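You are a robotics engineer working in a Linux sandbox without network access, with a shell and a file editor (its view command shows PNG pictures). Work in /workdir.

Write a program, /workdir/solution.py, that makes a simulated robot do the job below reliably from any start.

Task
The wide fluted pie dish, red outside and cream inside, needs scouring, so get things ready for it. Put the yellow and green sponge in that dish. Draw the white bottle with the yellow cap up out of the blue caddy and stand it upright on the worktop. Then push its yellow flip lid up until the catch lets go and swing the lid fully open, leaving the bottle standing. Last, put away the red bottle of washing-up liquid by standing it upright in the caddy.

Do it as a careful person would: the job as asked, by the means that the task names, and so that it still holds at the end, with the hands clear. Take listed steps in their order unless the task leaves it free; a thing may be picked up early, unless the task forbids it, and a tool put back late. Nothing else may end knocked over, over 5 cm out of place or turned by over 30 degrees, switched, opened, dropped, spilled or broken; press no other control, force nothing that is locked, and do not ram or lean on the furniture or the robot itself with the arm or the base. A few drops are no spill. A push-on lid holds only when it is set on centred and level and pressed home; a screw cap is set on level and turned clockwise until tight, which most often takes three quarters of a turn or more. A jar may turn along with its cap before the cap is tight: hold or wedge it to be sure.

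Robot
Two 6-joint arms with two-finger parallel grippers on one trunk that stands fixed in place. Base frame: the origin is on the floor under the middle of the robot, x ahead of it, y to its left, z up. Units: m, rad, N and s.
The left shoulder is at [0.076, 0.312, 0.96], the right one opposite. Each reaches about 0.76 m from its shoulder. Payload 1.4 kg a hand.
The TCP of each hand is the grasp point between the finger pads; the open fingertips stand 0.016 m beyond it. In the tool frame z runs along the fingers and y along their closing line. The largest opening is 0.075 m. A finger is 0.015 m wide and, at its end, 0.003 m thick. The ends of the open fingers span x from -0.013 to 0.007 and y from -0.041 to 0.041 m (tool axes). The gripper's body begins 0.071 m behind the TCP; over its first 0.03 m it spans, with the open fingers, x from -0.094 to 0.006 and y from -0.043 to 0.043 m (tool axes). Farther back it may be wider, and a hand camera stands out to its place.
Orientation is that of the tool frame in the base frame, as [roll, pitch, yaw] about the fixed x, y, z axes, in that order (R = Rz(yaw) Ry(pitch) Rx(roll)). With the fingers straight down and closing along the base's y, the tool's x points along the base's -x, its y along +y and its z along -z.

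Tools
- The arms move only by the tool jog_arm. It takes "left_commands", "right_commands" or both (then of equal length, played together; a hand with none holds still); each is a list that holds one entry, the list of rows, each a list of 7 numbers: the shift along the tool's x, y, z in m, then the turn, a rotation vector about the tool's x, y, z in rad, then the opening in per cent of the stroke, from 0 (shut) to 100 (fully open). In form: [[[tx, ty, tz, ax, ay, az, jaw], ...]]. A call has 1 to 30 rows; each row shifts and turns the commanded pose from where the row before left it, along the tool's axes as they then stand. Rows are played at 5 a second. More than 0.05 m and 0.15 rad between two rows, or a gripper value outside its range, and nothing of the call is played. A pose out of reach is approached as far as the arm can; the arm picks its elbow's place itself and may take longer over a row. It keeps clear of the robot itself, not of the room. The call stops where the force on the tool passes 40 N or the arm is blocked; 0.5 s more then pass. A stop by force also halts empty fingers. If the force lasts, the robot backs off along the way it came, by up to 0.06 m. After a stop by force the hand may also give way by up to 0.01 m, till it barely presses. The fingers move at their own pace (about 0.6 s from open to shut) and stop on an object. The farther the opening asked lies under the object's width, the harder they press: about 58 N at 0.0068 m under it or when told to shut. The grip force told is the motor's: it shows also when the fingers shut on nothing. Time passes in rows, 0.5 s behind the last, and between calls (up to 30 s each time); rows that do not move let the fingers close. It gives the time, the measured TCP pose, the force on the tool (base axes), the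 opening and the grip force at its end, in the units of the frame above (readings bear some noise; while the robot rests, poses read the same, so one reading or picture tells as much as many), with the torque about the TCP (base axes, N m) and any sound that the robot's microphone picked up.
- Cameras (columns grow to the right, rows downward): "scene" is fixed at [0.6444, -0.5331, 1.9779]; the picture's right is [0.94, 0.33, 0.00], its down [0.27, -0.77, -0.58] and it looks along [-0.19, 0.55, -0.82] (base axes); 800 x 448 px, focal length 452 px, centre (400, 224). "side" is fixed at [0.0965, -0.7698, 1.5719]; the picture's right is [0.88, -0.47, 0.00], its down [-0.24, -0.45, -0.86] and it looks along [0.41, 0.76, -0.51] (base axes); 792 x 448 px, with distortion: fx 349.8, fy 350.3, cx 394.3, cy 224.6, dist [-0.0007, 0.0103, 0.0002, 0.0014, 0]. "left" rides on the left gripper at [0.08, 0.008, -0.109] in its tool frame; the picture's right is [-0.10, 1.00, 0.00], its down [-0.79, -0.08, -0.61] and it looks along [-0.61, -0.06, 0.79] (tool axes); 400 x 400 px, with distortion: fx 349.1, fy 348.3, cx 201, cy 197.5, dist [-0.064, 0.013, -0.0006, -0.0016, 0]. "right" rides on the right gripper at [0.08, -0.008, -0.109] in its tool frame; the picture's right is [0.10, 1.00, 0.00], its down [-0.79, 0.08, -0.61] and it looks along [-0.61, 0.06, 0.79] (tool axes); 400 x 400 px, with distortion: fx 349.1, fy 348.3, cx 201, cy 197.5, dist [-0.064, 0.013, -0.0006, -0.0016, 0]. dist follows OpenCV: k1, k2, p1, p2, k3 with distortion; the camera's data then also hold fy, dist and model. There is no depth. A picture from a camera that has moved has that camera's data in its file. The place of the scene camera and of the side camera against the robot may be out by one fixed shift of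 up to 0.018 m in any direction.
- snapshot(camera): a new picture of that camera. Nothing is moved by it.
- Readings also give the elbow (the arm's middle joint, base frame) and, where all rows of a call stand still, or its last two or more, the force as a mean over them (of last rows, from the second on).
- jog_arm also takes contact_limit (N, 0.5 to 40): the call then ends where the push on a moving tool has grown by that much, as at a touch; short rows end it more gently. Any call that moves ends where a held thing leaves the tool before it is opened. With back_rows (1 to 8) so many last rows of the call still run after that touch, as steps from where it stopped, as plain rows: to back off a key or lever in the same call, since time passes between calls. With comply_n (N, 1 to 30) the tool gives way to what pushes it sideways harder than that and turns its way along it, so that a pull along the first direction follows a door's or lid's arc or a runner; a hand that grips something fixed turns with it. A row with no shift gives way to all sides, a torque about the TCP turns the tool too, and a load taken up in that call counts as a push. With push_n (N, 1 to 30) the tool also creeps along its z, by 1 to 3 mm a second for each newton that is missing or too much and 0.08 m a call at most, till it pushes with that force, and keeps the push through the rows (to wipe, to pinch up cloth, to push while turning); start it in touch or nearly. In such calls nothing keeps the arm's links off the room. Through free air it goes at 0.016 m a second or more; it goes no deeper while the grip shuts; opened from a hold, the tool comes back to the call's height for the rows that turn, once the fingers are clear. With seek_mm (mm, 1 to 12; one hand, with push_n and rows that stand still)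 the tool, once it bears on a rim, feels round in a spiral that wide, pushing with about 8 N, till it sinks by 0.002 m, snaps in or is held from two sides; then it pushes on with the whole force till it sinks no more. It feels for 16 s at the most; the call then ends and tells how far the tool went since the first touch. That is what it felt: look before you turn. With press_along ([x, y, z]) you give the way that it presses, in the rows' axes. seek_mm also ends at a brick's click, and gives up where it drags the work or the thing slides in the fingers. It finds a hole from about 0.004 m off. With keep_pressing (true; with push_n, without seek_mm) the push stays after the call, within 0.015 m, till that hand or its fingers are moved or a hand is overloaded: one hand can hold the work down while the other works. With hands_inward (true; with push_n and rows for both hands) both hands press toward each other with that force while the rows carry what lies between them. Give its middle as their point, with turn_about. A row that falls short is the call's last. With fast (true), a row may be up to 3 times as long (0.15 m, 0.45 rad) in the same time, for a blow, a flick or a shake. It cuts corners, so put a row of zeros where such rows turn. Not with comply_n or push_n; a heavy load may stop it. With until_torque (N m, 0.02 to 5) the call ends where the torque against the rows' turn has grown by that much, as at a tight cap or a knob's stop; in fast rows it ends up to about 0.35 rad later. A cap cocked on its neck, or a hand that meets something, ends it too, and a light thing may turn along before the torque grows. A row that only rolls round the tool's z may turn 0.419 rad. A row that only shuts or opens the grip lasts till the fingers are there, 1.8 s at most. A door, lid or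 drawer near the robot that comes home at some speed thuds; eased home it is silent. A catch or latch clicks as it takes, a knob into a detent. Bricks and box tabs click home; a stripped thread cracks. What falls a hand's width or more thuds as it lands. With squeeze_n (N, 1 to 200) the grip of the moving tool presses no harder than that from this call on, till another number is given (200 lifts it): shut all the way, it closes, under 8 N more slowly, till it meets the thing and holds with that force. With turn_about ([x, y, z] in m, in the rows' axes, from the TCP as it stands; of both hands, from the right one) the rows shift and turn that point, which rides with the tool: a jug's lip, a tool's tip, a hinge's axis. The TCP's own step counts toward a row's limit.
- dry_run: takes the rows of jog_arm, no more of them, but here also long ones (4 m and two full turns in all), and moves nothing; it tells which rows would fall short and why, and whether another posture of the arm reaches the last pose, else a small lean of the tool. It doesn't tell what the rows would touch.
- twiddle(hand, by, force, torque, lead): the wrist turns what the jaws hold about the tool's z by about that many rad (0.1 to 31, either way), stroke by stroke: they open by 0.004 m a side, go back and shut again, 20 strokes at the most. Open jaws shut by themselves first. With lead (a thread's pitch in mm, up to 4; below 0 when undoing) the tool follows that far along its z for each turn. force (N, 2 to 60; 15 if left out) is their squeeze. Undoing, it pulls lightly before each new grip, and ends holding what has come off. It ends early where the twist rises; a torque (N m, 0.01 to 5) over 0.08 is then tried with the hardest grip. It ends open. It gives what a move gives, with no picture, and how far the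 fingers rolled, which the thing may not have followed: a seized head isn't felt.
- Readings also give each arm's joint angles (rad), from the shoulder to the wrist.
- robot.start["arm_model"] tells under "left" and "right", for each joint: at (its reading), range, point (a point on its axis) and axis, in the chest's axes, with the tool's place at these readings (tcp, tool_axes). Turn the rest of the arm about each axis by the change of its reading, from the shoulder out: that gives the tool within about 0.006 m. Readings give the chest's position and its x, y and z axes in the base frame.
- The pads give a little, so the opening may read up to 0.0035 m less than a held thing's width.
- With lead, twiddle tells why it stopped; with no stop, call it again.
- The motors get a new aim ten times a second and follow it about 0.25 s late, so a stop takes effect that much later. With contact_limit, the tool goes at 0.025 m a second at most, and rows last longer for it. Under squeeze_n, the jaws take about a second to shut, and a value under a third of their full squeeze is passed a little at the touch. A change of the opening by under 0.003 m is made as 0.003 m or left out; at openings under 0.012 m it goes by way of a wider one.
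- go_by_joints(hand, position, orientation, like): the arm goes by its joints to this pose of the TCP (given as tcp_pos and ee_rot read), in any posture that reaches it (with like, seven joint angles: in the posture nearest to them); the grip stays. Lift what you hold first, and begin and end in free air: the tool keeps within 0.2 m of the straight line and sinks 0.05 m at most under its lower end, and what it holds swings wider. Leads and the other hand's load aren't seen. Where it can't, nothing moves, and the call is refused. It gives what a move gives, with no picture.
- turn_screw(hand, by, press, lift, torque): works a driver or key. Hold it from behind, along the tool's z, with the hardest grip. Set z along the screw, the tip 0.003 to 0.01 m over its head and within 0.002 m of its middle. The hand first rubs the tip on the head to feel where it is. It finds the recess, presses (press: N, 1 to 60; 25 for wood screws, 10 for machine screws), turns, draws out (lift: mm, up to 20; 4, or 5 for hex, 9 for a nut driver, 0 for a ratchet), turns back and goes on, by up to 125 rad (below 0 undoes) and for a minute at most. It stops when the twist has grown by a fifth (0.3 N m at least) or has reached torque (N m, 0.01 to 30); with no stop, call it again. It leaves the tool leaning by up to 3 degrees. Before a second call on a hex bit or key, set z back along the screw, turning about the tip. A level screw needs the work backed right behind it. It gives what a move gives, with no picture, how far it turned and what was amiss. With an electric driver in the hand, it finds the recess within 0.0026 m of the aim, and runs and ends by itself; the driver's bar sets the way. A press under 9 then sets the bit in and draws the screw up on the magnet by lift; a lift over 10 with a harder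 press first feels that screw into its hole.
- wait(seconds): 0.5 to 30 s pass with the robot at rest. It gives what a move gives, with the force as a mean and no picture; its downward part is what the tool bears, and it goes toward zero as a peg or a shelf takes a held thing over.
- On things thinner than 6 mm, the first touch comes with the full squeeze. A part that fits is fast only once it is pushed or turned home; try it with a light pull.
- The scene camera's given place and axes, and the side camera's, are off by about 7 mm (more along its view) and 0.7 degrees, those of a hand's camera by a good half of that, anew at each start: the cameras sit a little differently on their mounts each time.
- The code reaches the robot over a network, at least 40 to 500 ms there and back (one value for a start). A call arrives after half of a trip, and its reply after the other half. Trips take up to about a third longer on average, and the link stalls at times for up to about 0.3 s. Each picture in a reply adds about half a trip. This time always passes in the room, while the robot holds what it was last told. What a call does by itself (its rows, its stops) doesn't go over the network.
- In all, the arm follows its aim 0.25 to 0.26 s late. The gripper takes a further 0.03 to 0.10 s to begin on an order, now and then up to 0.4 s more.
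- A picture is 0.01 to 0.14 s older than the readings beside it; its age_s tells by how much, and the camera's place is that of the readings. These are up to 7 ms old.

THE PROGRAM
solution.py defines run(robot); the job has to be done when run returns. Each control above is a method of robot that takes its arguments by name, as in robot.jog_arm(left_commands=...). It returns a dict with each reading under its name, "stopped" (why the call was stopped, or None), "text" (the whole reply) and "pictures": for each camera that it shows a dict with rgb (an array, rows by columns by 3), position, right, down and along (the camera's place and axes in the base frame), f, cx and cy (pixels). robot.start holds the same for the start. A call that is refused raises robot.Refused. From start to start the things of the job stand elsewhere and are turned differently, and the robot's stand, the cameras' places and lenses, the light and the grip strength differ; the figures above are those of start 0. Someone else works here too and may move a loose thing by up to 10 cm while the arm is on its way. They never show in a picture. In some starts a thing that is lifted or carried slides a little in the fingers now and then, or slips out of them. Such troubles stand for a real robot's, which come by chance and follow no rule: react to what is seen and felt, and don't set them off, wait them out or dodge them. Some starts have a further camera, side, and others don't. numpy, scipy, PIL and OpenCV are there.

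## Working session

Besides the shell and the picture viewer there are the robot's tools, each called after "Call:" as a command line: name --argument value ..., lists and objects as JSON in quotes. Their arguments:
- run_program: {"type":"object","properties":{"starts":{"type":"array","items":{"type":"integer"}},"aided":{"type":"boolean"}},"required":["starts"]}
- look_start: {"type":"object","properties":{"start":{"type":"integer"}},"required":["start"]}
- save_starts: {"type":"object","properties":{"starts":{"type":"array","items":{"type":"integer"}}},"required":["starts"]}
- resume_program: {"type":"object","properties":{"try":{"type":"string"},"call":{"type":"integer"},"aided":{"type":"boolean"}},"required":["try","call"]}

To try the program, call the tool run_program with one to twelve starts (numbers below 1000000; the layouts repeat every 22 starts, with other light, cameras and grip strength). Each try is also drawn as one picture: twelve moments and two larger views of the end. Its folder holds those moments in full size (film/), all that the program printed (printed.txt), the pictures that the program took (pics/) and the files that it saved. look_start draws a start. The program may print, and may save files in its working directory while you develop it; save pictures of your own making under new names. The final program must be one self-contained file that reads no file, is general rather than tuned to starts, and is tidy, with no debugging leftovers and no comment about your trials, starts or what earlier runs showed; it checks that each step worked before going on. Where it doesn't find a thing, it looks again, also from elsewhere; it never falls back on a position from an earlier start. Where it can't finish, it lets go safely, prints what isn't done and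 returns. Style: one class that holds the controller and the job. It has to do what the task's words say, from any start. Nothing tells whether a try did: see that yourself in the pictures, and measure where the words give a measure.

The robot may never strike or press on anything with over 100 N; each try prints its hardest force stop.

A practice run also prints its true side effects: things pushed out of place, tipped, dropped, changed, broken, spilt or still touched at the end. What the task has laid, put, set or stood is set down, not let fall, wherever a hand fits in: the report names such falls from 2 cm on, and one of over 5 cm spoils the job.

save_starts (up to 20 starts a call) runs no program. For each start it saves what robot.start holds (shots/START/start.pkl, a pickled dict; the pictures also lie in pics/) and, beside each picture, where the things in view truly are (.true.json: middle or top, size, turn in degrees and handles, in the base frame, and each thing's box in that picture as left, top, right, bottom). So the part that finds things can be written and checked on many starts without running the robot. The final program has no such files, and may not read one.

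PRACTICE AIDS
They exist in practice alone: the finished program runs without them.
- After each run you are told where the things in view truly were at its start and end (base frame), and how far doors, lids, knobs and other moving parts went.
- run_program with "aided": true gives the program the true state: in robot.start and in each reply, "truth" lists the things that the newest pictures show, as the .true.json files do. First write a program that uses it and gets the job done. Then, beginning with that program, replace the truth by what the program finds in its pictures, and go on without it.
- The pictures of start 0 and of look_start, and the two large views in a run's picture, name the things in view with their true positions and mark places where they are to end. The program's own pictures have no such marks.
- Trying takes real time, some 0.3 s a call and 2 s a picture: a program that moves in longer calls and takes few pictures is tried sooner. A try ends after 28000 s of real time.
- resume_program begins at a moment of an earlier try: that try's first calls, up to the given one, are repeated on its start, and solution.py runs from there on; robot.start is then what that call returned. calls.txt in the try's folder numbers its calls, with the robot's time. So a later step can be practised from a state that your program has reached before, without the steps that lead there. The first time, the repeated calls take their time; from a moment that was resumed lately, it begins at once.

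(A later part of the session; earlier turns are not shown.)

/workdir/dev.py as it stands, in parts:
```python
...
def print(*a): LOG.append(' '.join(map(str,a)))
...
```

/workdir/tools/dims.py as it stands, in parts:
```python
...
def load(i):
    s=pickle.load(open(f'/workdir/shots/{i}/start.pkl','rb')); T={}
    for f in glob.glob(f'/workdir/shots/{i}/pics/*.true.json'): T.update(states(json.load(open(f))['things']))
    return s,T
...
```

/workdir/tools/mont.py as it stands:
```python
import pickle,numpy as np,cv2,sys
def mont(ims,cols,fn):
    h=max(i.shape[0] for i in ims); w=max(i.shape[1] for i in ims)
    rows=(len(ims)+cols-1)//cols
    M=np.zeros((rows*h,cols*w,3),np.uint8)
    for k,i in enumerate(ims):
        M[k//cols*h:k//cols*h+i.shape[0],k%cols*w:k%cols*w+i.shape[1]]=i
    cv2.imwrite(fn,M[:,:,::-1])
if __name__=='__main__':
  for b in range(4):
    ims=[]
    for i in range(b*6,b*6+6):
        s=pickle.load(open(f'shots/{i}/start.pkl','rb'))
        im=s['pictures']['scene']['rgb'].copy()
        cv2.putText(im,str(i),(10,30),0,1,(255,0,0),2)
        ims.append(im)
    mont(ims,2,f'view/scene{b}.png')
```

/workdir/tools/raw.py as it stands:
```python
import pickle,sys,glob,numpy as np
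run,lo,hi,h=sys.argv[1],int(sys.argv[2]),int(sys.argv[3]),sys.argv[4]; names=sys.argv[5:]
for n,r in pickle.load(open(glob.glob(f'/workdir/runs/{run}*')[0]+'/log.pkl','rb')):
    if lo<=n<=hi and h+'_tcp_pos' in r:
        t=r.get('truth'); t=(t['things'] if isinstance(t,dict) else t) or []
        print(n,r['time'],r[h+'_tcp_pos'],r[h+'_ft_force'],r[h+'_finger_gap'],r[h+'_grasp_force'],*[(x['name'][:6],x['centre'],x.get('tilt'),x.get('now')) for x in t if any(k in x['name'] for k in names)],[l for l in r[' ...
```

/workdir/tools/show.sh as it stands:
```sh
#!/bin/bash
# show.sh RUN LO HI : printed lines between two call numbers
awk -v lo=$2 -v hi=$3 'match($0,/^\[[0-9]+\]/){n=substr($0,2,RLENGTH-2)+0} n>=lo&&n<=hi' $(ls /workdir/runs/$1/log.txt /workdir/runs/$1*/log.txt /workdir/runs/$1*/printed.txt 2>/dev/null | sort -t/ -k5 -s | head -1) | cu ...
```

Call:
run_program --starts '[43,44,46,49,52,53,54,55,56,57,58,59]' --aided true

```text
start 43: the program ran to its end; ended at 248 s after 121 calls; force stops 0; side effects: none; picture: runs/039_start43/film.png
truly, at the start (base frame, m): sponge middle [0.41, -0.056, 0.939]; pie dish middle [0.653, -0.323, 0.945], turned 85.0 degrees; cream cleaner middle [0.541, 0.094, 1.03], turned -90.0 degrees; main worktop top [0.74, -0.26, 0.923], turned -90.0 degrees; cream cleaner flip lid middle [0.541, 0.094, 1.137], turned to -0.0 degrees (shut 0.0, open 150.0); washing-up liquid middle [0.46, -0.254, 1.035], turned 61.0 degrees; carry caddy middle [0.6, 0.184, 1.028], turned -90.0 degrees; cutlery drawer middle [0.575, 0.299, 0.718], slid to 0.0 (shut 0.0, open 0.42); grey-blue bowl middle [0.55, -0.606, 0.965], turned -90.0 degrees; left crockery cupboard door middle [0.409, -0.276, 0.462], turned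 to 0.0 degrees (shut 0.0, open 100.0)
truly, at the end (base frame, m): sponge middle [0.654, -0.328, 0.946]; pie dish middle [0.653, -0.323, 0.945], turned 85.0 degrees; cream cleaner middle [0.421, -0.076, 1.026], turned -67.0 degrees; main worktop top [0.74, -0.26, 0.923], turned -90.0 degrees; cream cleaner flip lid middle [0.457, -0.061, 1.137], turned to 150.0 degrees (shut 0.0, open 150.0); washing-up liquid middle [0.52, 0.2, 1.039], turned 96.0 degrees; carry caddy middle [0.6, 0.184, 1.028], turned -90.0 degrees
truly, parts that move: cream cleaner flip lid turns from 0 (shut) to 150 (open) degrees: -0 at the start, -0 to 150 on the way, 150 at the end; cutlery drawer slides from 0 (shut) to 420 (open) mm: 0 at the start, 0 to 0 on the way, 0 at the end; left crockery cupboard door turns from 0 (shut) to 100 (open) degrees: 0 at the start, 0 to 0 on the way, 0 at the end; front lid clip turns from 0 (shut) to 90 (open) degrees: 0 at the start, 0 to 0 on the way, 0 at the end; right lid clip turns from 0 (shut) to 90 (open) degrees: 0 at the start, 0 to 0 on the way, 0 at the end; left lid clip turns from 0 (shut) to 90 (open) degrees: 0 at the start, 0 to 0 on the way, 0 at the end; back lid clip turns from 0 (shut) to 90 (open) degrees: 0 at the start, 0 to 0 on the way, 0 at the end
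Next: put the sponge in the dish
Next: stand the white bottle on the worktop
Next: open the flip lid
Next: stand the red bottle in the caddy
The job is done.

start 44: the program ran to its end; ended at 268 s after 120 calls; force stops 0; side effects: none; picture: runs/039_start44/film.png
truly, at the start (base frame, m): sponge middle [0.463, -0.034, 0.939]; pie dish middle [0.662, -0.099, 0.945], turned -92.0 degrees; cream cleaner middle [0.502, 0.15, 1.03], turned -90.0 degrees; main worktop top [0.74, -0.16, 0.923], turned -90.0 degrees; cream cleaner flip lid middle [0.502, 0.15, 1.137], turned to -0.0 degrees (shut 0.0, open 150.0); washing-up liquid middle [0.459, -0.249, 1.035], turned -48.0 degrees; carry caddy middle [0.561, 0.24, 1.028], turned -90.0 degrees; grey-blue bowl middle [0.511, -0.55, 0.965], turned -90.0 degrees
truly, at the end (base frame, m): sponge middle [0.657, -0.111, 0.946]; pie dish middle [0.662, -0.099, 0.945], turned -92.0 degrees; cream cleaner middle [0.437, -0.061, 1.026], turned -54.0 degrees; main worktop top [0.74, -0.16, 0.923], turned -90.0 degrees; cream cleaner flip lid middle [0.469, -0.037, 1.137], turned to 150.0 degrees (shut 0.0, open 150.0); washing-up liquid middle [0.494, 0.239, 1.039], turned -30.0 degrees; carry caddy middle [0.561, 0.24, 1.028], turned -90.0 degrees; grey-blue bowl middle [0.511, -0.55, 0.965], turned -90.0 degrees
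truly, parts that move: cream cleaner flip lid turns from 0 (shut) to 150 (open) degrees: -0 at the start, -0 to 150 on the way, 150 at the end; cutlery drawer slides from 0 (shut) to 420 (open) mm: 0 at the start, 0 to 0 on the way, 0 at the end; front lid clip turns from 0 (shut) to 90 (open) degrees: 0 at the start, 0 to 0 on the way, 0 at the end; right lid clip turns from 0 (shut) to 90 (open) degrees: 0 at the start, 0 to 0 on the way, 0 at the end; left lid clip turns from 0 (shut) to 90 (open) degrees: 0 at the start, 0 to 0 on the way, 0 at the end; back lid clip turns from 0 (shut) to 90 (open) degrees: 0 at the start, 0 to 0 on the way, 0 at the end
Next: put the sponge in the dish
Next: stand the white bottle on the worktop
Next: open the flip lid
Next: stand the red bottle in the caddy
The job is done.

start 46: the program ran to its end; ended at 1648 s after 218 calls; force stops 0; side effects: sponge on the floor; sponge was dropped, not set down; sponge was let fall 94 cm into its place; picture: runs/039_start46/film.png
truly, at the start (base frame, m): sponge middle [0.43, -0.088, 0.939]; pie dish middle [0.673, -0.19, 0.945], turned -123.0 degrees; cream cleaner middle [0.541, 0.098, 1.03], turned -90.0 degrees; main worktop top [0.74, -0.16, 0.923], turned -90.0 degrees; cream cleaner flip lid middle [0.541, 0.098, 1.137], turned to -0.0 degrees (shut 0.0, open 150.0); washing-up liquid middle [0.418, -0.248, 1.035], turned -22.0 degrees; carry caddy middle [0.6, 0.188, 1.028], turned -90.0 degrees; cutlery drawer middle [0.575, 0.399, 0.718], slid to 0.0 (shut 0.0, open 0.42); grey-blue bowl middle [0.55, -0.602, 0.965], turned -90.0 degrees
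truly, at the end (base frame, m): sponge middle [0.194, -0.236, 0.016]; pie dish middle [0.673, -0.19, 0.945], turned -123.0 degrees; cream cleaner middle [0.541, 0.098, 1.03], turned -90.0 degrees; main worktop top [0.74, -0.16, 0.923], turned -90.0 degrees; cream cleaner flip lid middle [0.541, 0.098, 1.137], turned to -0.0 degrees (shut 0.0, open 150.0); washing-up liquid middle [0.494, -0.307, 1.035], turned -18.0 degrees; carry caddy middle [0.6, 0.188, 1.028], turned -90.0 degrees
truly, parts that move: cream cleaner flip lid turns from 0 (shut) to 150 (open) degrees: -0 at the start, -0 to -0 on the way, -0 at the end; cutlery drawer slides from 0 (shut) to 420 (open) mm: 0 at the start, 0 to 0 on the way, 0 at the end; front lid clip turns from 0 (shut) to 90 (open) degrees: 0 at the start, 0 to 0 on the way, 0 at the end; right lid clip turns from 0 (shut) to 90 (open) degrees: 0 at the start, 0 to 0 on the way, 0 at the end; left lid clip turns from 0 (shut) to 90 (open) degrees: 0 at the start, 0 to 0 on the way, 0 at the end; back lid clip turns from 0 (shut) to 90 (open) degrees: 0 at the start, 0 to 0 on the way, 0 at the end
Next: put the sponge in the dish
Next: put the sponge in the dish
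Trouble: the right camera does not show the sponge where it should be
[55] look_for sponge
Trouble: the sponge is nowhere to be seen
[80] look_for sponge
Trouble: the sponge is nowhere to be seen
[103] look_for sponge
Trouble: the sponge is nowhere to be seen
[128] look_for sponge
Trouble: the sponge is nowhere to be seen
[152] look_for sponge
Trouble: the sponge is nowhere to be seen
[175] look_for sponge
Trouble: the sponge is nowhere to be seen
[200] look_for sponge
Trouble: the sponge is nowhere to be seen
too many troubles

start 49: the program ran to its end; ended at 363 s after 154 calls; force stops 0; side effects: none; picture: runs/039_start49/film.png
truly, at the start (base frame, m): sponge middle [0.414, -0.078, 0.939]; pie dish middle [0.684, -0.297, 0.945], turned 107.0 degrees; cream cleaner middle [0.541, 0.134, 1.03], turned -90.0 degrees; main worktop top [0.74, -0.16, 0.923], turned -90.0 degrees; cream cleaner flip lid middle [0.541, 0.134, 1.137], turned to -0.0 degrees (shut 0.0, open 150.0); washing-up liquid middle [0.429, -0.289, 1.035], turned 172.0 degrees; carry caddy middle [0.6, 0.224, 1.028], turned -90.0 degrees; grey-blue bowl middle [0.55, -0.566, 0.965], turned -90.0 degrees; cutlery drawer middle [0.575, 0.399, 0.718], slid to 0.0 (shut 0.0, open 0.42)
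truly, at the end (base frame, m): sponge middle [0.666, -0.301, 0.946]; pie dish middle [0.684, -0.297, 0.945], turned 107.0 degrees; cream cleaner middle [0.446, -0.095, 1.026], turned -68.0 degrees; main worktop top [0.74, -0.16, 0.923], turned -90.0 degrees; cream cleaner flip lid middle [0.483, -0.08, 1.137], turned to 150.0 degrees (shut 0.0, open 150.0); washing-up liquid middle [0.535, 0.107, 1.039], turned 126.0 degrees; carry caddy middle [0.6, 0.224, 1.028], turned -90.0 degrees; grey-blue bowl middle [0.55, -0.566, 0.965], turned -90.0 degrees
truly, parts that move: cream cleaner flip lid turns from 0 (shut) to 150 (open) degrees: -0 at the start, -0 to 150 on the way, 150 at the end; cutlery drawer slides from 0 (shut) to 420 (open) mm: 0 at the start, 0 to 0 on the way, 0 at the end; front lid clip turns from 0 (shut) to 90 (open) degrees: 0 at the start, 0 to 0 on the way, 0 at the end; left lid clip turns from 0 (shut) to 90 (open) degrees: 0 at the start, 0 to 0 on the way, 0 at the end; right lid clip turns from 0 (shut) to 90 (open) degrees: 0 at the start, 0 to 0 on the way, 0 at the end; back lid clip turns from 0 (shut) to 90 (open) degrees: 0 at the start, 0 to 0 on the way, 0 at the end
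[9] look_for sponge
Next: put the sponge in the dish
Next: put the sponge in the dish
Next: stand the white bottle on the worktop
Next: open the flip lid
Next: stand the red bottle in the caddy
The job is done.

start 52: the program ran to its end; ended at 317 s after 146 calls; force stops 0; side effects: none; picture: runs/039_start52/film.png
truly, at the start (base frame, m): sponge middle [0.438, -0.108, 0.939]; pie dish middle [0.666, -0.339, 0.945], turned -97.0 degrees; cream cleaner middle [0.541, 0.075, 1.03], turned -90.0 degrees; main worktop top [0.74, -0.21, 0.923], turned -90.0 degrees; cream cleaner flip lid middle [0.541, 0.075, 1.137], turned to -0.0 degrees (shut 0.0, open 150.0); washing-up liquid middle [0.427, -0.231, 1.035], turned 68.0 degrees; carry caddy middle [0.6, 0.165, 1.028], turned -90.0 degrees; cutlery drawer middle [0.575, 0.349, 0.718], slid to 0.0 (shut 0.0, open 0.42); grey-blue bowl middle [0.55, -0.625, 0.965], turned -90.0 degrees
truly, at the end (base frame, m): sponge middle [0.665, -0.329, 0.946]; pie dish middle [0.666, -0.339, 0.945], turned -97.0 degrees; cream cleaner middle [0.435, -0.107, 1.026], turned -64.0 degrees; main worktop top [0.74, -0.21, 0.923], turned -90.0 degrees; cream cleaner flip lid middle [0.47, -0.09, 1.137], turned to 150.0 degrees (shut 0.0, open 150.0); washing-up liquid middle [0.526, 0.104, 1.039], turned 83.0 degrees; carry caddy middle [0.6, 0.165, 1.028], turned -90.0 degrees
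truly, parts that move: cream cleaner flip lid turns from 0 (shut) to 150 (open) degrees: -0 at the start, -0 to 150 on the way, 150 at the end; cutlery drawer slides from 0 (shut) to 420 (open) mm: 0 at the start, 0 to 0 on the way, 0 at the end; front lid clip turns from 0 (shut) to 90 (open) degrees: 0 at the start, 0 to 0 on the way, 0 at the end; right lid clip turns from 0 (shut) to 90 (open) degrees: 0 at the start, 0 to 0 on the way, 0 at the end; left lid clip turns from 0 (shut) to 90 (open) degrees: 0 at the start, 0 to 0 on the way, 0 at the end; back lid clip turns from 0 (shut) to 90 (open) degrees: 0 at the start, 0 to 0 on the way, 0 at the end
Next: put the sponge in the dish
Next: stand the white bottle on the worktop
Next: stand the white bottle on the worktop
Next: open the flip lid
Next: stand the red bottle in the caddy
The job is done.

start 53: the program ran to its end; ended at 247 s after 122 calls; force stops 0; side effects: none; picture: runs/039_start53/film.png
truly, at the start (base frame, m): sponge middle [0.432, -0.074, 0.939]; pie dish middle [0.669, -0.247, 0.945], turned 93.0 degrees; cream cleaner middle [0.489, 0.15, 1.03], turned -90.0 degrees; main worktop top [0.74, -0.16, 0.923], turned -90.0 degrees; cream cleaner flip lid middle [0.489, 0.15, 1.137], turned to -0.0 degrees (shut 0.0, open 150.0); washing-up liquid middle [0.471, -0.319, 1.035], turned 81.0 degrees; carry caddy middle [0.548, 0.24, 1.028], turned -90.0 degrees; grey-blue bowl middle [0.498, -0.55, 0.965], turned -90.0 degrees; left crockery cupboard door middle [0.409, -0.176, 0.462], turned to 0.0 degrees (shut 0.0, open 100.0)
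truly, at the end (base frame, m): sponge middle [0.656, -0.234, 0.946]; pie dish middle [0.669, -0.247, 0.945], turned 93.0 degrees; cream cleaner middle [0.415, -0.142, 1.026], turned -76.0 degrees; main worktop top [0.74, -0.16, 0.923], turned -90.0 degrees; cream cleaner flip lid middle [0.453, -0.133, 1.137], turned to 150.0 degrees (shut 0.0, open 150.0); washing-up liquid middle [0.468, 0.171, 1.039], turned 105.0 degrees; carry caddy middle [0.548, 0.24, 1.028], turned -90.0 degrees; grey-blue bowl middle [0.498, -0.55, 0.965], turned -90.0 degrees
truly, parts that move: cream cleaner flip lid turns from 0 (shut) to 150 (open) degrees: -0 at the start, -0 to 150 on the way, 150 at the end; left crockery cupboard door turns from 0 (shut) to 100 (open) degrees: 0 at the start, 0 to 0 on the way, 0 at the end; cutlery drawer slides from 0 (shut) to 420 (open) mm: 0 at the start, 0 to 0 on the way, 0 at the end; front lid clip turns from 0 (shut) to 90 (open) degrees: 0 at the start, 0 to 0 on the way, 0 at the end; right lid clip turns from 0 (shut) to 90 (open) degrees: 0 at the start, 0 to 0 on the way, 0 at the end; left lid clip turns from 0 (shut) to 90 (open) degrees: 0 at the start, 0 to 0 on the way, 0 at the end; back lid clip turns from 0 (shut) to 90 (open) degrees: 0 at the start, 0 to 0 on the way, 0 at the end
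Next: put the sponge in the dish
Next: stand the white bottle on the worktop
Next: open the flip lid
Next: stand the red bottle in the caddy
The job is done.

start 54: the program ran to its end; ended at 353 s after 148 calls; force stops 0; side effects: none; picture: runs/039_start54/film.png
truly, at the start (base frame, m): sponge middle [0.479, -0.108, 0.939]; pie dish middle [0.713, -0.224, 0.945], turned 17.0 degrees; cream cleaner middle [0.541, 0.127, 1.03], turned -90.0 degrees; main worktop top [0.74, -0.16, 0.923], turned -90.0 degrees; cream cleaner flip lid middle [0.541, 0.127, 1.137], turned to -0.0 degrees (shut 0.0, open 150.0); washing-up liquid middle [0.432, -0.241, 1.035], turned -61.0 degrees; carry caddy middle [0.6, 0.217, 1.028], turned -90.0 degrees; grey-blue bowl middle [0.55, -0.573, 0.965], turned -90.0 degrees; cutlery drawer middle [0.575, 0.399, 0.718], slid to 0.0 (shut 0.0, open 0.42)
truly, at the end (base frame, m): sponge middle [0.7, -0.228, 0.946]; pie dish middle [0.713, -0.224, 0.945], turned 17.0 degrees; cream cleaner middle [0.436, -0.119, 1.026], turned -66.0 degrees; main worktop top [0.74, -0.16, 0.923], turned -90.0 degrees; cream cleaner flip lid middle [0.472, -0.103, 1.137], turned to 150.0 degrees (shut 0.0, open 150.0); washing-up liquid middle [0.545, 0.207, 1.039], turned 31.0 degrees; carry caddy middle [0.6, 0.217, 1.028], turned -90.0 degrees; grey-blue bowl middle [0.55, -0.573, 0.965], turned -90.0 degrees
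truly, parts that move: cream cleaner flip lid turns from 0 (shut) to 150 (open) degrees: -0 at the start, -0 to 150 on the way, 150 at the end; cutlery drawer slides from 0 (shut) to 420 (open) mm: 0 at the start, 0 to 0 on the way, 0 at the end; front lid clip turns from 0 (shut) to 90 (open) degrees: 0 at the start, 0 to 0 on the way, 0 at the end; left lid clip turns from 0 (shut) to 90 (open) degrees: 0 at the start, 0 to 0 on the way, 0 at the end; right lid clip turns from 0 (shut) to 90 (open) degrees: 0 at the start, 0 to 0 on the way, 0 at the end; back lid clip turns from 0 (shut) to 90 (open) degrees: 0 at the start, 0 to 0 on the way, 0 at the end
[9] look_for sponge
Next: put the sponge in the dish
Next: put the sponge in the dish
Next: stand the white bottle on the worktop
Next: open the flip lid
Next: stand the red bottle in the caddy
The job is done.

start 55: the program ran to its end; ended at 283 s after 120 calls; force stops 0; side effects: none; picture: runs/039_start55/film.png
truly, at the start (base frame, m): sponge middle [0.487, -0.106, 0.939]; pie dish middle [0.704, -0.288, 0.945], turned -80.0 degrees; cream cleaner middle [0.541, 0.085, 1.03], turned -90.0 degrees; main worktop top [0.74, -0.26, 0.923], turned -90.0 degrees; cream cleaner flip lid middle [0.541, 0.085, 1.137], turned to -0.0 degrees (shut 0.0, open 150.0); washing-up liquid middle [0.506, -0.329, 1.035], turned -106.0 degrees; carry caddy middle [0.6, 0.175, 1.028], turned -90.0 degrees; cutlery drawer middle [0.575, 0.299, 0.718], slid to 0.0 (shut 0.0, open 0.42); grey-blue bowl middle [0.55, -0.615, 0.965], turned -90.0 degrees; left crockery cupboard door middle [0.409, -0.276, 0.462], turned to 0.0 degrees (shut 0.0, open 100.0)
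truly, at the end (base frame, m): sponge middle [0.689, -0.272, 0.946]; pie dish middle [0.704, -0.288, 0.945], turned -80.0 degrees; cream cleaner middle [0.422, -0.122, 1.026], turned -64.0 degrees; main worktop top [0.74, -0.26, 0.923], turned -90.0 degrees; cream cleaner flip lid middle [0.457, -0.105, 1.137], turned to 150.0 degrees (shut 0.0, open 150.0); washing-up liquid middle [0.535, 0.107, 1.039], turned -81.0 degrees; carry caddy middle [0.6, 0.175, 1.028], turned -90.0 degrees
truly, parts that move: cream cleaner flip lid turns from 0 (shut) to 150 (open) degrees: -0 at the start, -0 to 150 on the way, 150 at the end; cutlery drawer slides from 0 (shut) to 420 (open) mm: 0 at the start, 0 to 0 on the way, 0 at the end; left crockery cupboard door turns from 0 (shut) to 100 (open) degrees: 0 at the start, 0 to 0 on the way, 0 at the end; front lid clip turns from 0 (shut) to 90 (open) degrees: 0 at the start, 0 to 0 on the way, 0 at the end; right lid clip turns from 0 (shut) to 90 (open) degrees: 0 at the start, 0 to 0 on the way, 0 at the end; left lid clip turns from 0 (shut) to 90 (open) degrees: 0 at the start, 0 to 0 on the way, 0 at the end; back lid clip turns from 0 (shut) to 90 (open) degrees: 0 at the start, 0 to 0 on the way, 0 at the end
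Next: put the sponge in the dish
Next: stand the white bottle on the worktop
Next: open the flip lid
Next: stand the red bottle in the caddy
The job is done.

start 56: the program ran to its end; ended at 1579 s after 193 calls; force stops 0; side effects: sponge on the floor; picture: runs/039_start56/film.png
truly, at the start (base frame, m): sponge middle [0.441, -0.105, 0.939]; pie dish middle [0.652, -0.14, 0.945], turned -174.0 degrees; cream cleaner middle [0.505, 0.15, 1.03], turned -90.0 degrees; main worktop top [0.74, -0.16, 0.923], turned -90.0 degrees; cream cleaner flip lid middle [0.505, 0.15, 1.137], turned to -0.0 degrees (shut 0.0, open 150.0); washing-up liquid middle [0.454, -0.269, 1.035], turned 164.0 degrees; carry caddy middle [0.564, 0.24, 1.028], turned -90.0 degrees; grey-blue bowl middle [0.514, -0.55, 0.965], turned -90.0 degrees
truly, at the end (base frame, m): sponge middle [0.281, 0.292, 0.048]; pie dish middle [0.652, -0.14, 0.945], turned -175.0 degrees; cream cleaner middle [0.505, 0.15, 1.03], turned -90.0 degrees; main worktop top [0.74, -0.16, 0.923], turned -90.0 degrees; cream cleaner flip lid middle [0.505, 0.15, 1.137], turned to -0.0 degrees (shut 0.0, open 150.0); washing-up liquid middle [0.454, -0.269, 1.035], turned 164.0 degrees; carry caddy middle [0.564, 0.24, 1.028], turned -90.0 degrees; grey-blue bowl middle [0.514, -0.55, 0.965], turned -90.0 degrees
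truly, parts that move: cream cleaner flip lid turns from 0 (shut) to 150 (open) degrees: -0 at the start, -0 to -0 on the way, -0 at the end; cutlery drawer slides from 0 (shut) to 420 (open) mm: 0 at the start, 0 to 0 on the way, 0 at the end; front lid clip turns from 0 (shut) to 90 (open) degrees: 0 at the start, 0 to 0 on the way, 0 at the end; right lid clip turns from 0 (shut) to 90 (open) degrees: 0 at the start, 0 to 0 on the way, 0 at the end; left lid clip turns from 0 (shut) to 90 (open) degrees: 0 at the start, 0 to 0 on the way, 0 at the end; back lid clip turns from 0 (shut) to 90 (open) degrees: 0 at the start, 0 to 0 on the way, 0 at the end
Next: put the sponge in the dish
Trouble: the right camera does not show the sponge where it should be
[32] look_for sponge
Trouble: the sponge is nowhere to be seen
[56] look_for sponge
Trouble: the sponge is nowhere to be seen
[81] look_for sponge
Trouble: the sponge is nowhere to be seen
[105] look_for sponge
Trouble: the sponge is nowhere to be seen
[128] look_for sponge
Trouble: the sponge is nowhere to be seen
[152] look_for sponge
Trouble: the sponge is nowhere to be seen
[175] look_for sponge
Trouble: the sponge is nowhere to be seen
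too many troubles

start 57: the program ran to its end; ended at 347 s after 141 calls; force stops 0; side effects: none; picture: runs/039_start57/film.png
truly, at the start (base frame, m): sponge middle [0.485, -0.076, 0.939]; pie dish middle [0.698, -0.294, 0.945], turned 81.0 degrees; cream cleaner middle [0.541, 0.107, 1.03], turned -90.0 degrees; main worktop top [0.74, -0.16, 0.923], turned -90.0 degrees; cream cleaner flip lid middle [0.541, 0.107, 1.137], turned to -0.0 degrees (shut 0.0, open 150.0); washing-up liquid middle [0.461, -0.272, 1.035], turned -152.0 degrees; carry caddy middle [0.6, 0.197, 1.028], turned -90.0 degrees; cutlery drawer middle [0.575, 0.399, 0.718], slid to 0.0 (shut 0.0, open 0.42); grey-blue bowl middle [0.55, -0.593, 0.965], turned -90.0 degrees
truly, at the end (base frame, m): sponge middle [0.717, -0.304, 0.946]; pie dish middle [0.698, -0.294, 0.945], turned 81.0 degrees; cream cleaner middle [0.437, -0.066, 1.026], turned -69.0 degrees; main worktop top [0.74, -0.16, 0.923], turned -90.0 degrees; cream cleaner flip lid middle [0.474, -0.052, 1.137], turned to 150.0 degrees (shut 0.0, open 150.0); washing-up liquid middle [0.527, 0.136, 1.039], turned -102.0 degrees; carry caddy middle [0.6, 0.197, 1.028], turned -90.0 degrees
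truly, parts that move: cream cleaner flip lid turns from 0 (shut) to 150 (open) degrees: -0 at the start, -0 to 150 on the way, 150 at the end; cutlery drawer slides from 0 (shut) to 420 (open) mm: 0 at the start, 0 to 0 on the way, 0 at the end; front lid clip turns from 0 (shut) to 90 (open) degrees: 0 at the start, 0 to 0 on the way, 0 at the end; right lid clip turns from 0 (shut) to 90 (open) degrees: 0 at the start, 0 to 0 on the way, 0 at the end; back lid clip turns from 0 (shut) to 90 (open) degrees: 0 at the start, 0 to 0 on the way, 0 at the end; left lid clip turns from 0 (shut) to 90 (open) degrees: 0 at the start, 0 to 0 on the way, 0 at the end
Next: put the sponge in the dish
Next: put the sponge in the dish
Next: stand the white bottle on the worktop
Next: open the flip lid
Next: stand the red bottle in the caddy
The job is done.

start 58: the program ran to its end; ended at 348 s after 152 calls; force stops 0; side effects: none; picture: runs/039_start58/film.png
truly, at the start (base frame, m): sponge middle [0.403, -0.041, 0.939]; pie dish middle [0.696, -0.283, 0.945], turned 12.0 degrees; cream cleaner middle [0.541, 0.095, 1.03], turned -90.0 degrees; main worktop top [0.74, -0.16, 0.923], turned -90.0 degrees; cream cleaner flip lid middle [0.541, 0.095, 1.137], turned to -0.0 degrees (shut 0.0, open 150.0); washing-up liquid middle [0.397, -0.287, 1.035], turned -70.0 degrees; carry caddy middle [0.6, 0.185, 1.028], turned -90.0 degrees; grey-blue bowl middle [0.55, -0.605, 0.965], turned -90.0 degrees; cutlery drawer middle [0.575, 0.399, 0.718], slid to 0.0 (shut 0.0, open 0.42)
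truly, at the end (base frame, m): sponge middle [0.697, -0.284, 0.946]; pie dish middle [0.696, -0.283, 0.945], turned 12.0 degrees; cream cleaner middle [0.419, -0.09, 1.026], turned -72.0 degrees; main worktop top [0.74, -0.16, 0.923], turned -90.0 degrees; cream cleaner flip lid middle [0.457, -0.078, 1.137], turned to 150.0 degrees (shut 0.0, open 150.0); washing-up liquid middle [0.531, 0.122, 1.039], turned -141.0 degrees; carry caddy middle [0.6, 0.185, 1.028], turned -90.0 degrees
truly, parts that move: cream cleaner flip lid turns from 0 (shut) to 150 (open) degrees: -0 at the start, -0 to 150 on the way, 150 at the end; cutlery drawer slides from 0 (shut) to 420 (open) mm: 0 at the start, 0 to 0 on the way, 0 at the end; front lid clip turns from 0 (shut) to 90 (open) degrees: 0 at the start, 0 to 0 on the way, 0 at the end; right lid clip turns from 0 (shut) to 90 (open) degrees: 0 at the start, 0 to 0 on the way, 0 at the end; left lid clip turns from 0 (shut) to 90 (open) degrees: 0 at the start, 0 to 0 on the way, 0 at the end; back lid clip turns from 0 (shut) to 90 (open) degrees: 0 at the start, 0 to 0 on the way, 0 at the end
[11] look_for sponge
Next: put the sponge in the dish
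Next: put the sponge in the dish
Next: stand the white bottle on the worktop
Next: open the flip lid
Next: stand the red bottle in the caddy
The job is done.

start 59: the program ran to its end; ended at 291 s after 132 calls; force stops 0; side effects: none; picture: runs/039_start59/film.png
truly, at the start (base frame, m): sponge middle [0.41, -0.259, 0.939]; pie dish middle [0.638, -0.473, 0.945], turned -173.0 degrees; cream cleaner middle [0.488, -0.05, 1.03], turned -90.0 degrees; main worktop top [0.74, -0.36, 0.923], turned -90.0 degrees; cream cleaner flip lid middle [0.488, -0.05, 1.137], turned to -0.0 degrees (shut 0.0, open 150.0); washing-up liquid middle [0.432, -0.473, 1.035], turned -130.0 degrees; carry caddy middle [0.547, 0.04, 1.028], turned -90.0 degrees; cutlery drawer middle [0.575, 0.199, 0.718], slid to 0.0 (shut 0.0, open 0.42); grey-blue bowl middle [0.497, -0.75, 0.965], turned -90.0 degrees; left crockery cupboard door middle [0.409, -0.376, 0.462], turned to 0.0 degrees (shut 0.0, open 100.0)
truly, at the end (base frame, m): sponge middle [0.629, -0.453, 0.946]; pie dish middle [0.638, -0.473, 0.945], turned -173.0 degrees; cream cleaner middle [0.437, -0.268, 1.026], turned -65.0 degrees; main worktop top [0.74, -0.36, 0.923], turned -90.0 degrees; cream cleaner flip lid middle [0.473, -0.252, 1.137], turned to 150.0 degrees (shut 0.0, open 150.0); washing-up liquid middle [0.48, 0.023, 1.039], turned -97.0 degrees; carry caddy middle [0.547, 0.04, 1.028], turned -90.0 degrees
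truly, parts that move: cream cleaner flip lid turns from 0 (shut) to 150 (open) degrees: -0 at the start, -0 to 150 on the way, 150 at the end; cutlery drawer slides from 0 (shut) to 420 (open) mm: 0 at the start, 0 to 0 on the way, 0 at the end; left crockery cupboard door turns from 0 (shut) to 100 (open) degrees: 0 at the start, 0 to 0 on the way, 0 at the end; front lid clip turns from 0 (shut) to 90 (open) degrees: 0 at the start, 0 to 0 on the way, 0 at the end; right lid clip turns from 0 (shut) to 90 (open) degrees: 0 at the start, 0 to 0 on the way, 0 at the end; left lid clip turns from 0 (shut) to 90 (open) degrees: 0 at the start, 0 to 0 on the way, 0 at the end; back lid clip turns from 0 (shut) to 90 (open) degrees: 0 at the start, 0 to 0 on the way, 0 at the end; kitchen scale tare button slides from 0 (shut) to 2 (open) mm: -0 at the start, -0 to -0 on the way, -0 at the end
Next: put the sponge in the dish
Next: stand the white bottle on the worktop
Next: open the flip lid
Next: stand the red bottle in the caddy
The job is done.
```

```bash
cd /workdir; tools/show.sh 039_start56 9 31 200 | grep -v TRUE; python3 tools/raw.py 039_start56 14 28 right sponge; echo; tools/show.sh 039_start46 32 54 200 | grep -v TRUE;  python3 tools/raw.py 039_start46 38 50 right sponge
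```

```text
[9] survey 0 unsure [] w(0.502,0.121,0.923,-90)(-3,-29) r(0.445,-0.311,0.923,-192)(-9,-42) c(0.561,0.213,0.923,-89)(-3,-27) d(0.653,-0.163,0.923,-90)(1,-23) s(0.432,-0.136,0.923,-22)(-9,-31)
Next: put the sponge in the dish
  plan (('sponge', 'right', 'dish'),) [ 0.924  0.824  0.019  0.017  0.002 -0.009  0.15   0.02   0.182] margin 24 cost 0.95
[10] 35.2 R pick_up>close_in>travel>swing p=(363,-71,1036) hp=-20,47 e=(-2,-1,-0) 0.3d aim=(1,0,-4) w=0.0 gap=75.0
[11] survey 0 unsure [] w(0.502,0.121,0.927,-90)(-3,-29) r(0.445,-0.311,0.923,-192)(-9,-42) c(0.561,0.213,0.923,-89)(-3,-27) d(0.653,-0.163,0.923,-90)(1,-23) s(0.432,-0.136,0.923,-22)(-9,-31)
[12] sight R sponge (0.448,-0.093,0.934,-22) reach 0.06 lean [ 3.4 -2.9] sup 0.70  offset (16,42,11) vs true (7,12,11) -1
[13] 40.2 R pick_up>close_in>line p=(404,-77,991) hp=-16,47 e=(1,1,-0) 0.3d aim=(1,0,-4) w=0.0 gap=75.0
[14] sight R sponge (0.447,-0.098,0.933,-23) reach 0.025 lean [ 3.1 -3.3] sup 0.85  offset (14,38,10) vs true (6,7,10) -1
[15] 42.3 R pick_up>close_in>line p=(402,-81,988) hp=-17,47 e=(1,2,-2) 0.3d aim=(-1,-3,3) w=0.0 gap=75.0
[16] sight R sponge (0.447,-0.098,0.934,-23) reach 0.025 lean [ 3.1 -3.3] sup 0.84  offset (14,37,11) vs true (6,7,11) -1
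[17] 45.0 R pick_up>close_in>line p=(432,-91,959) hp=-17,47 e=(1,1,1) 0.4d aim=(-0,-1,-5) w=0.0 gap=75.0
[18] 48.7 R jaws (0, 10) gap=43.0 force=6.9 e=(2,1,-0)
[19] 51.1 R pick_up>line p=(431,-93,982) hp=-17,47 e=(-0,-1,-1) 0.2d aim=(1,0,7) w=0.0 gap=40.1
[20] 52.6 R pick_up>line p=(431,-93,1002) hp=-17,47 e=(-0,-1,-2) 0.2d aim=(1,1,8) w=0.0 gap=40.1
[21] survey 0 unsure ['sponge'] w(0.502,0.121,0.927,-90)(-3,-29) r(0.445,-0.311,0.923,-192)(-9,-42) c(0.561,0.213,0.923,-89)(-3,-27) d(0.653,-0.163,0.923,-90)(1,-23) s(0.432,-0.137,0.923,-23)(-8,-33)
  replan (('sponge', 'right', 'dish'),) [ 0.843  1.312  0.002  0.    -0.002 -0.008  0.16   0.018  0.143] margin 23 cost 0.87
[22] 59.3 R set_down>travel>swing p=(619,-131,1040) hp=12,38 e=(-2,-2,0) 0.2d aim=(3,1,-3) w=0.0 gap=40.1
[23] survey 0 unsure ['sponge'] w(0.502,0.121,0.927,-90)(-3,-29) r(0.445,-0.311,0.923,-192)(-9,-42) c(0.561,0.213,0.923,-89)(-3,-27) d(0.653,-0.163,0.923,-90)(1,-23) s(0.625,-0.166,0.931,8)(-5,-34)
[24] 62.0 R set_down>line p=(626,-128,1016) hp=12,38 e=(-0,1,-1) 0.4d aim=(2,-0,-8) w=0.0 gap=40.1
[25] 63.9 R set_down>line p=(635,-126,981) hp=12,38 e=(0,1,-0) 0.5d aim=(2,-3,-9) w=0.0 gap=40.1
[26] 66.0 R set_down>lower>line p=(643,-124,968) hp=12,36 e=(5,3,13) 1.9d aim=(-4,-3,-22) w=0.0 gap=40.1
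[27] 67.8 R set_down>lower>line p=(640,-125,974) hp=12,37 e=(2,2,6) 0.9d aim=(-0,-2,5) w=0.0 gap=40.1
[28] 69.4 R jaws (0.075,) gap=75.0 force=0.0 e=(2,2,6)
[29] 72.0 R set_down>let_go>line p=(570,-141,1023) hp=12,38 e=(2,1,-1) 0.2d aim=(-4,-1,3) w=0.0 gap=75.0
[30] sight R sponge (0.662,-0.121,0.954,9) reach 0.025 lean [ 2.1 -0.3] sup 0.05  offset (14,37,11) vs true (57,16,-0) 8
Trouble: the right camera does not show the sponge where it should be
  !! 31 heard thud, thud, thud
[31] 77.7 R set_down>let_go>park>travel>swing p=(278,-298,1181) hp=0,30 e=(-2,2,1) 0.5d aim=(-2,-2,-2) w=0.0 gap=75.0
15 42.3 [0.4024, -0.0806, 0.9881] [2.1, 4.0, 1.6] 0.075 0.0 ('sponge', [0.441, -0.105, 0.939], None, None) []
17 45.0 [0.4323, -0.0909, 0.9592] [1.5, 3.7, 3.3] 0.075 0.0 ('sponge', [0.441, -0.105, 0.939], None, None) []
18 48.7 [0.4334, -0.0909, 0.9582] [-1.9, -2.0, 1.2] 0.043 6.9 ('sponge', [0.443, -0.102, 0.94], None, None) []
19 51.1 [0.4309, -0.0926, 0.9823] [0.1, 0.6, -2.1] 0.0401 6.4 ('sponge', [0.44, -0.104, 0.96], None, None) []
20 52.6 [0.4308, -0.0929, 1.0016] [-0.3, -0.1, -2.3] 0.0401 7.3 ('sponge', [0.44, -0.104, 0.98], None, None) []
22 59.3 [0.6187, -0.1312, 1.0403] [-10.4, -3.2, -4.8] 0.0401 6.2 ('sponge', [0.63, -0.132, 1.017], None, None) []
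24 62.0 [0.6259, -0.1279, 1.0161] [0.3, 0.4, 2.1] 0.0401 6.6 ('sponge', [0.637, -0.129, 0.993], None, None) []
25 63.9 [0.6352, -0.1262, 0.9813] [-0.4, 0.1, 0.4] 0.0401 6.4 ('sponge', [0.646, -0.128, 0.958], None, None) []
26 66.0 [0.6429, -0.1237, 0.9679] [0.2, 0.0, 4.2] 0.0401 7.2 ('sponge', [0.653, -0.126, 0.947], None, None) []
27 67.8 [0.6399, -0.1248, 0.9739] [-0.9, 0.0, -1.6] 0.0401 6.5 ('sponge', [0.651, -0.126, 0.95], None, None) []
28 69.4 [0.64, -0.1249, 0.9741] [-0.4, -0.3, -1.2] 0.075 0.0 ('sponge', [0.653, -0.126, 0.946], None, None) []

[32] 94.6 R set_down>let_go>park>travel>swing p=(280,-301,1182) hp=0,30 e=(-0,-1,2) 0.4d aim=(-1,0,1) w=0.0 gap=74.8
[33] survey 2 unsure [] w(0.524,0.118,0.927,-90)(-17,20) r(0.484,-0.299,0.923,-24)(-10,8) c(0.580,0.208,0.923,-88)(-20,20) d(0.657,-0.173,0.923,-90)(-16,17) s(0.414,-0.077,0.923,-103)(-16,11)
Next: put the sponge in the dish
  plan (('sponge', 'right', 'dish'),) [ 2.094  0.9   -0.005  0.016  0.    -0.011  0.202  0.013  0.008] margin 25 cost 0.92
[34] 102.3 R pick_up>close_in>travel>swing p=(416,-154,1017) hp=75,51 e=(1,2,5) 1.1d aim=(5,-1,-1) w=0.0 gap=74.8
[35] survey 0 unsure [] w(0.524,0.118,0.927,-90)(-17,20) r(0.484,-0.299,0.923,-24)(-10,8) c(0.580,0.208,0.923,-88)(-20,20) d(0.657,-0.173,0.923,-90)(-16,17) s(0.414,-0.077,0.923,-103)(-16,11)
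[36] sight R sponge (0.430,-0.082,0.920,-104) reach 0.06 lean [0.3 2. ] sup 0.65  offset (16,-5,-3) vs true (0,6,-3) 1
[37] 107.1 R pick_up>close_in>line p=(422,-126,982) hp=78,51 e=(1,-1,4) 0.7d aim=(-1,1,-8) w=0.0 gap=74.8
[38] sight R sponge (0.430,-0.082,0.920,-103) reach 0.025 lean [0.4 2.1] sup 0.79  offset (16,-5,-3) vs true (0,6,-3) 1
[39] 110.0 R pick_up>close_in>line p=(426,-97,944) hp=79,51 e=(-0,0,0) 0.6d aim=(-1,0,-6) w=0.0 gap=74.8
[40] 113.2 R jaws (0, 10) gap=48.1 force=7.0 e=(0,0,-3)
[41] 115.6 R pick_up>line p=(426,-98,966) hp=80,52 e=(-1,-0,-3) 0.6d aim=(0,1,7) w=0.0 gap=45.2
[42] 117.2 R pick_up>line p=(425,-98,987) hp=79,52 e=(-1,-0,-2) 0.5d aim=(0,1,8) w=0.0 gap=45.2
[43] survey 0 unsure ['sponge'] w(0.524,0.118,0.927,-90)(-17,20) r(0.484,-0.299,0.923,-24)(-10,8) c(0.580,0.208,0.923,-88)(-20,20) d(0.657,-0.173,0.923,-90)(-16,17) s(0.413,-0.077,0.923,-104)(-14,11)
  replan (('sponge', 'right', 'dish'),) [ 0.265  1.687  0.003 -0.001 -0.    -0.009  0.218  0.013 -0.024] margin 24 cost 0.80
[44] 124.0 R set_down>travel>swing p=(628,-174,1032) hp=1,39 e=(-1,2,4) 0.4d aim=(2,-4,-6) w=0.0 gap=45.2
[45] survey 0 unsure ['sponge'] w(0.524,0.118,0.927,-90)(-17,20) r(0.484,-0.299,0.923,-24)(-10,8) c(0.580,0.208,0.923,-88)(-20,20) d(0.657,-0.173,0.923,-90)(-16,17) s(0.633,-0.170,0.931,179)(-2,1)
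[46] 126.2 R set_down>settle p=(630,-174,1027) hp=1,39 e=(1,2,-1) 0.3d aim=(-0,-5,4) w=0.0 gap=45.2
[47] 127.8 R set_down>line p=(633,-176,1006) hp=1,39 e=(-1,-0,2) 0.2d aim=(2,-4,-8) w=0.0 gap=45.2
[48] 129.6 R set_down>line p=(639,-178,973) hp=1,39 e=(-1,-2,3) 0.3d aim=(2,-1,-10) w=0.0 gap=45.2
[49] 131.8 R set_down>lower>line p=(644,-175,952) hp=1,38 e=(1,1,9) 1.2d aim=(-2,-0,-16) w=0.0 gap=45.2
[50] 133.4 R set_down>lower>line p=(642,-175,954) hp=1,38 e=(-0,1,3) 0.6d aim=(0,0,4) w=0.0 gap=45.2
[51] 135.0 R jaws (0.075,) gap=75.1 force=0.0 e=(-1,1,4)
[52] 137.4 R set_down>let_go>line p=(572,-180,1007) hp=1,39 e=(-0,-2,-2) 0.2d aim=(-2,2,3) w=0.0 gap=75.1
[53] sight R sponge (0.663,-0.152,0.947,174) reach 0.025 lean [2.1 1. ] sup 0.00  offset (16,-5,-3) vs true (79,20,-8) -4
Trouble: the right camera does not show the sponge where it should be
  !! 54 heard thud, thud
[54] 143.3 R set_down>let_go>park>travel>swing p=(278,-304,1183) hp=-0,29 e=(-2,-4,3) 0.8d aim=(-0,3,-4) w=0.0 gap=75.1
39 110.0 [0.4261, -0.0971, 0.9442] [0.0, -1.4, 2.5] 0.0748 0.1 ('sponge', [0.43, -0.088, 0.939], None, None) []
40 113.2 [0.4267, -0.097, 0.9415] [0.8, -0.1, 2.3] 0.0481 7.0 ('sponge', [0.429, -0.087, 0.939], None, None) []
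41 115.6 [0.4257, -0.0978, 0.9665] [1.0, -0.6, -2.0] 0.0452 6.7 ('sponge', [0.427, -0.088, 0.962], None, None) []
42 117.2 [0.4253, -0.0976, 0.9872] [-0.9, -0.9, -2.7] 0.0452 6.4 ('sponge', [0.427, -0.088, 0.983], None, None) []
44 124.0 [0.6284, -0.1743, 1.0316] [-4.3, -0.4, -2.4] 0.0452 6.5 ('sponge', [0.635, -0.171, 1.033], None, None) []
46 126.2 [0.6305, -0.1744, 1.0268] [4.6, 2.2, 1.9] 0.0452 5.9 ('sponge', [0.637, -0.171, 1.028], None, None) []
47 127.8 [0.633, -0.1764, 1.0063] [-5.4, -0.1, -0.8] 0.0452 6.1 ('sponge', [0.639, -0.173, 1.008], None, None) []
48 129.6 [0.639, -0.1785, 0.9727] [1.2, 0.5, 2.0] 0.0452 6.3 ('sponge', [0.646, -0.175, 0.974], None, None) []
49 131.8 [0.6437, -0.1751, 0.9516] [-0.6, 0.4, 2.9] 0.0452 6.6 ('sponge', [0.65, -0.174, 0.954], None, None) []
50 133.4 [0.6424, -0.175, 0.9544] [2.0, 0.7, -0.2] 0.0452 6.8 ('sponge', [0.649, -0.174, 0.956], None, None) []
```

```bash
cd /workdir; python3 tools/raw.py 039_start56 28 32 right sponge; python3 - <<'EOF'
import pickle,numpy as np
for run,ks in(('039_start56',(28,29,30,31)),('039_start46',(50,51,52,53))):
    for n,r in pickle.load(open(f'/workdir/runs/{run}/log.pkl','rb')):
        if n in ks:
            t=r.get('truth'); t=(t['things'] if isinstance(t,dict) else t) or []
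            print(run,n,[x for x in t if x['name']=='sponge'])
EOF
cat tools/pics.py; ls runs/039_start56/pics | head -40 | tr '\n' ' '; ls runs/039_start46/pics | head -60 | tr '\n' ' '
```

```text
28 69.4 [0.64, -0.1249, 0.9741] [-0.4, -0.3, -1.2] 0.075 0.0 ('sponge', [0.653, -0.126, 0.946], None, None) []
29 72.0 [0.5702, -0.1409, 1.0226] [5.4, 1.8, 1.4] 0.075 0.0 ('sponge', [0.605, -0.138, 0.97], None, None) []
31 77.7 [0.2779, -0.2978, 1.1811] [0.8, -2.1, 4.2] 0.075 0.1 ('sponge', [0.233, 0.152, 0.096], None, None) ['heard: thud, thud, thud']
039_start56 28 [{'name': 'sponge', 'centre': [0.653, -0.126, 0.946], 'corners': [[0.702, -0.148, 0.947], [0.692, -0.089, 0.933], [0.604, -0.104, 0.933], [0.614, -0.163, 0.933]], 'top_z': 0.962}]
039_start56 29 [{'name': 'sponge', 'centre': [0.605, -0.138, 0.97], 'corners': [[0.65, -0.169, 0.967], [0.647, -0.105, 0.955], [0.56, -0.106, 0.972], [0.562, -0.17, 0.984]], 'top_z': 0.997}]
039_start56 30 [{'name': 'sponge', 'centre': [0.605, -0.137, 0.97], 'corners': [[0.651, -0.168, 0.967], [0.647, -0.104, 0.955], [0.559, -0.106, 0.972], [0.563, -0.17, 0.984]], 'top_z': 0.997}]
039_start56 31 [{'name': 'sponge', 'centre': [0.233, 0.152, 0.096], 'corners': [[0.282, 0.15, 0.079], [0.2, 0.191, 0.074], [0.183, 0.154, 0.114], [0.265, 0.113, 0.118]], 'top_z': 0.133}]
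039_start46 50 [{'name': 'sponge', 'centre': [0.649, -0.174, 0.956], 'corners': [[0.696, -0.144, 0.954], [0.604, -0.144, 0.96], [0.602, -0.201, 0.958], [0.693, -0.206, 0.953]], 'top_z': 0.982}]
039_start46 51 [{'name': 'sponge', 'centre': [0.653, -0.174, 0.946], 'corners': [[0.699, -0.146, 0.933], [0.609, -0.142, 0.933], [0.607, -0.202, 0.933], [0.696, -0.206, 0.947]], 'top_z': 0.962}]
039_start46 52 [{'name': 'sponge', 'centre': [0.584, -0.172, 0.971], 'corners': [[0.627, -0.203, 0.953], [0.63, -0.143, 0.958], [0.542, -0.142, 0.99], [0.539, -0.201, 0.984]], 'top_z': 1.013}]
039_start46 53 [{'name': 'sponge', 'centre': [0.584, -0.172, 0.971], 'corners': [[0.626, -0.203, 0.953], [0.63, -0.143, 0.959], [0.542, -0.141, 0.99], [0.538, -0.201, 0.984]], 'top_z': 1.012}]
import sys,glob,cv2,numpy as np
sys.path.insert(0,'tools')
from mont import mont
run=sys.argv[1]; pat=sys.argv[2].split(','); cols=int(sys.argv[3]); sc=float(sys.argv[4]) if len(sys.argv)>4 else 1
lo,hi=(map(int,sys.argv[5].split('-')) if len(sys.argv)>5 else (1,9999))
fs=sorted(f for p in pat for f in glob.glob(f'runs/{run}*/pics/*_{p}.png'))
ims=[]
for f in fs:
    n=int(f.split('/')[-1].split('_')[0])
    if not lo<=n<=hi: continue
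    im=cv2.resize(cv2.imread(f)[:,:,::-1],None,fx=sc,fy=sc,interpolation=cv2.INTER_CUBIC if sc>1 else cv2.INTER_AREA).copy()
    cv2.putText(im,f.split('/')[-1][:-4],(5,18),0,0.55,(255,0,255),2); ims.append(im)
mont(ims,cols,'view/p.png'); print(len(ims))
000_left.json 000_left.png 000_right.json 000_right.png 000_scene.json 000_scene.png 000_side.json 000_side.png 006_scene.json 006_scene.png 009_right.json 009_right.png 012_scene.json 012_scene.png 015_scene.json 015_scene.png 016_right.json 016_right.png 018_right.json 018_right.png 021_right.json 021_right.png 027_scene.json 027_scene.png 030_scene.json 030_scene.png 039_right.json 039_right.png 042_scene.json 042_scene.png 045_right.json 045_right.png 049_right.json 049_right.png 053_left.json 053_left.png 057_left.json 057_left.png 061_right.json 061_right.png 000_left.json 000_left.png 000_right.json 000_right.png 000_scene.json 000_scene.png 000_side.json 000_side.png 007_scene.json 007_scene.png 010_right.json 010_right.png 012_scene.json 012_scene.png 015_scene.json 015_scene.png 016_right.json 016_right.png 019_right.json 019_right.png 025_scene.json 025_scene.png 030_scene.json 030_scene.png 040_right.json 040_right.png 043_scene.json 043_scene.png 046_scene.json 046_scene.png 047_right.json 047_right.png 049_right.json 049_right.png 056_scene.json 056_scene.png 059_scene.json 059_scene.png 068_right.json 068_right.png 071_scene.json 071_scene.png 074_right.json 074_right.png 078_right.json 078_right.png 082_left.json 082_left.png 086_left.json 086_left.png 090_right.json 090_right.png 094_left.json 094_left.png 103_scene.json 103_scene.png 105_right.json 105_right.png 109_right.json 109_right.png 
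```

```bash
cd /workdir; python3 - <<'EOF'
import cv2,numpy as np
fs=['039_start56/pics/021_right.png','039_start56/pics/039_right.png','039_start46/pics/049_right.png','039_start46/pics/068_right.png']
cv2.imwrite('view/p.png',np.hstack([cv2.imread('runs/'+f) for f in fs]))
EOF
```

```text
(no output)
```

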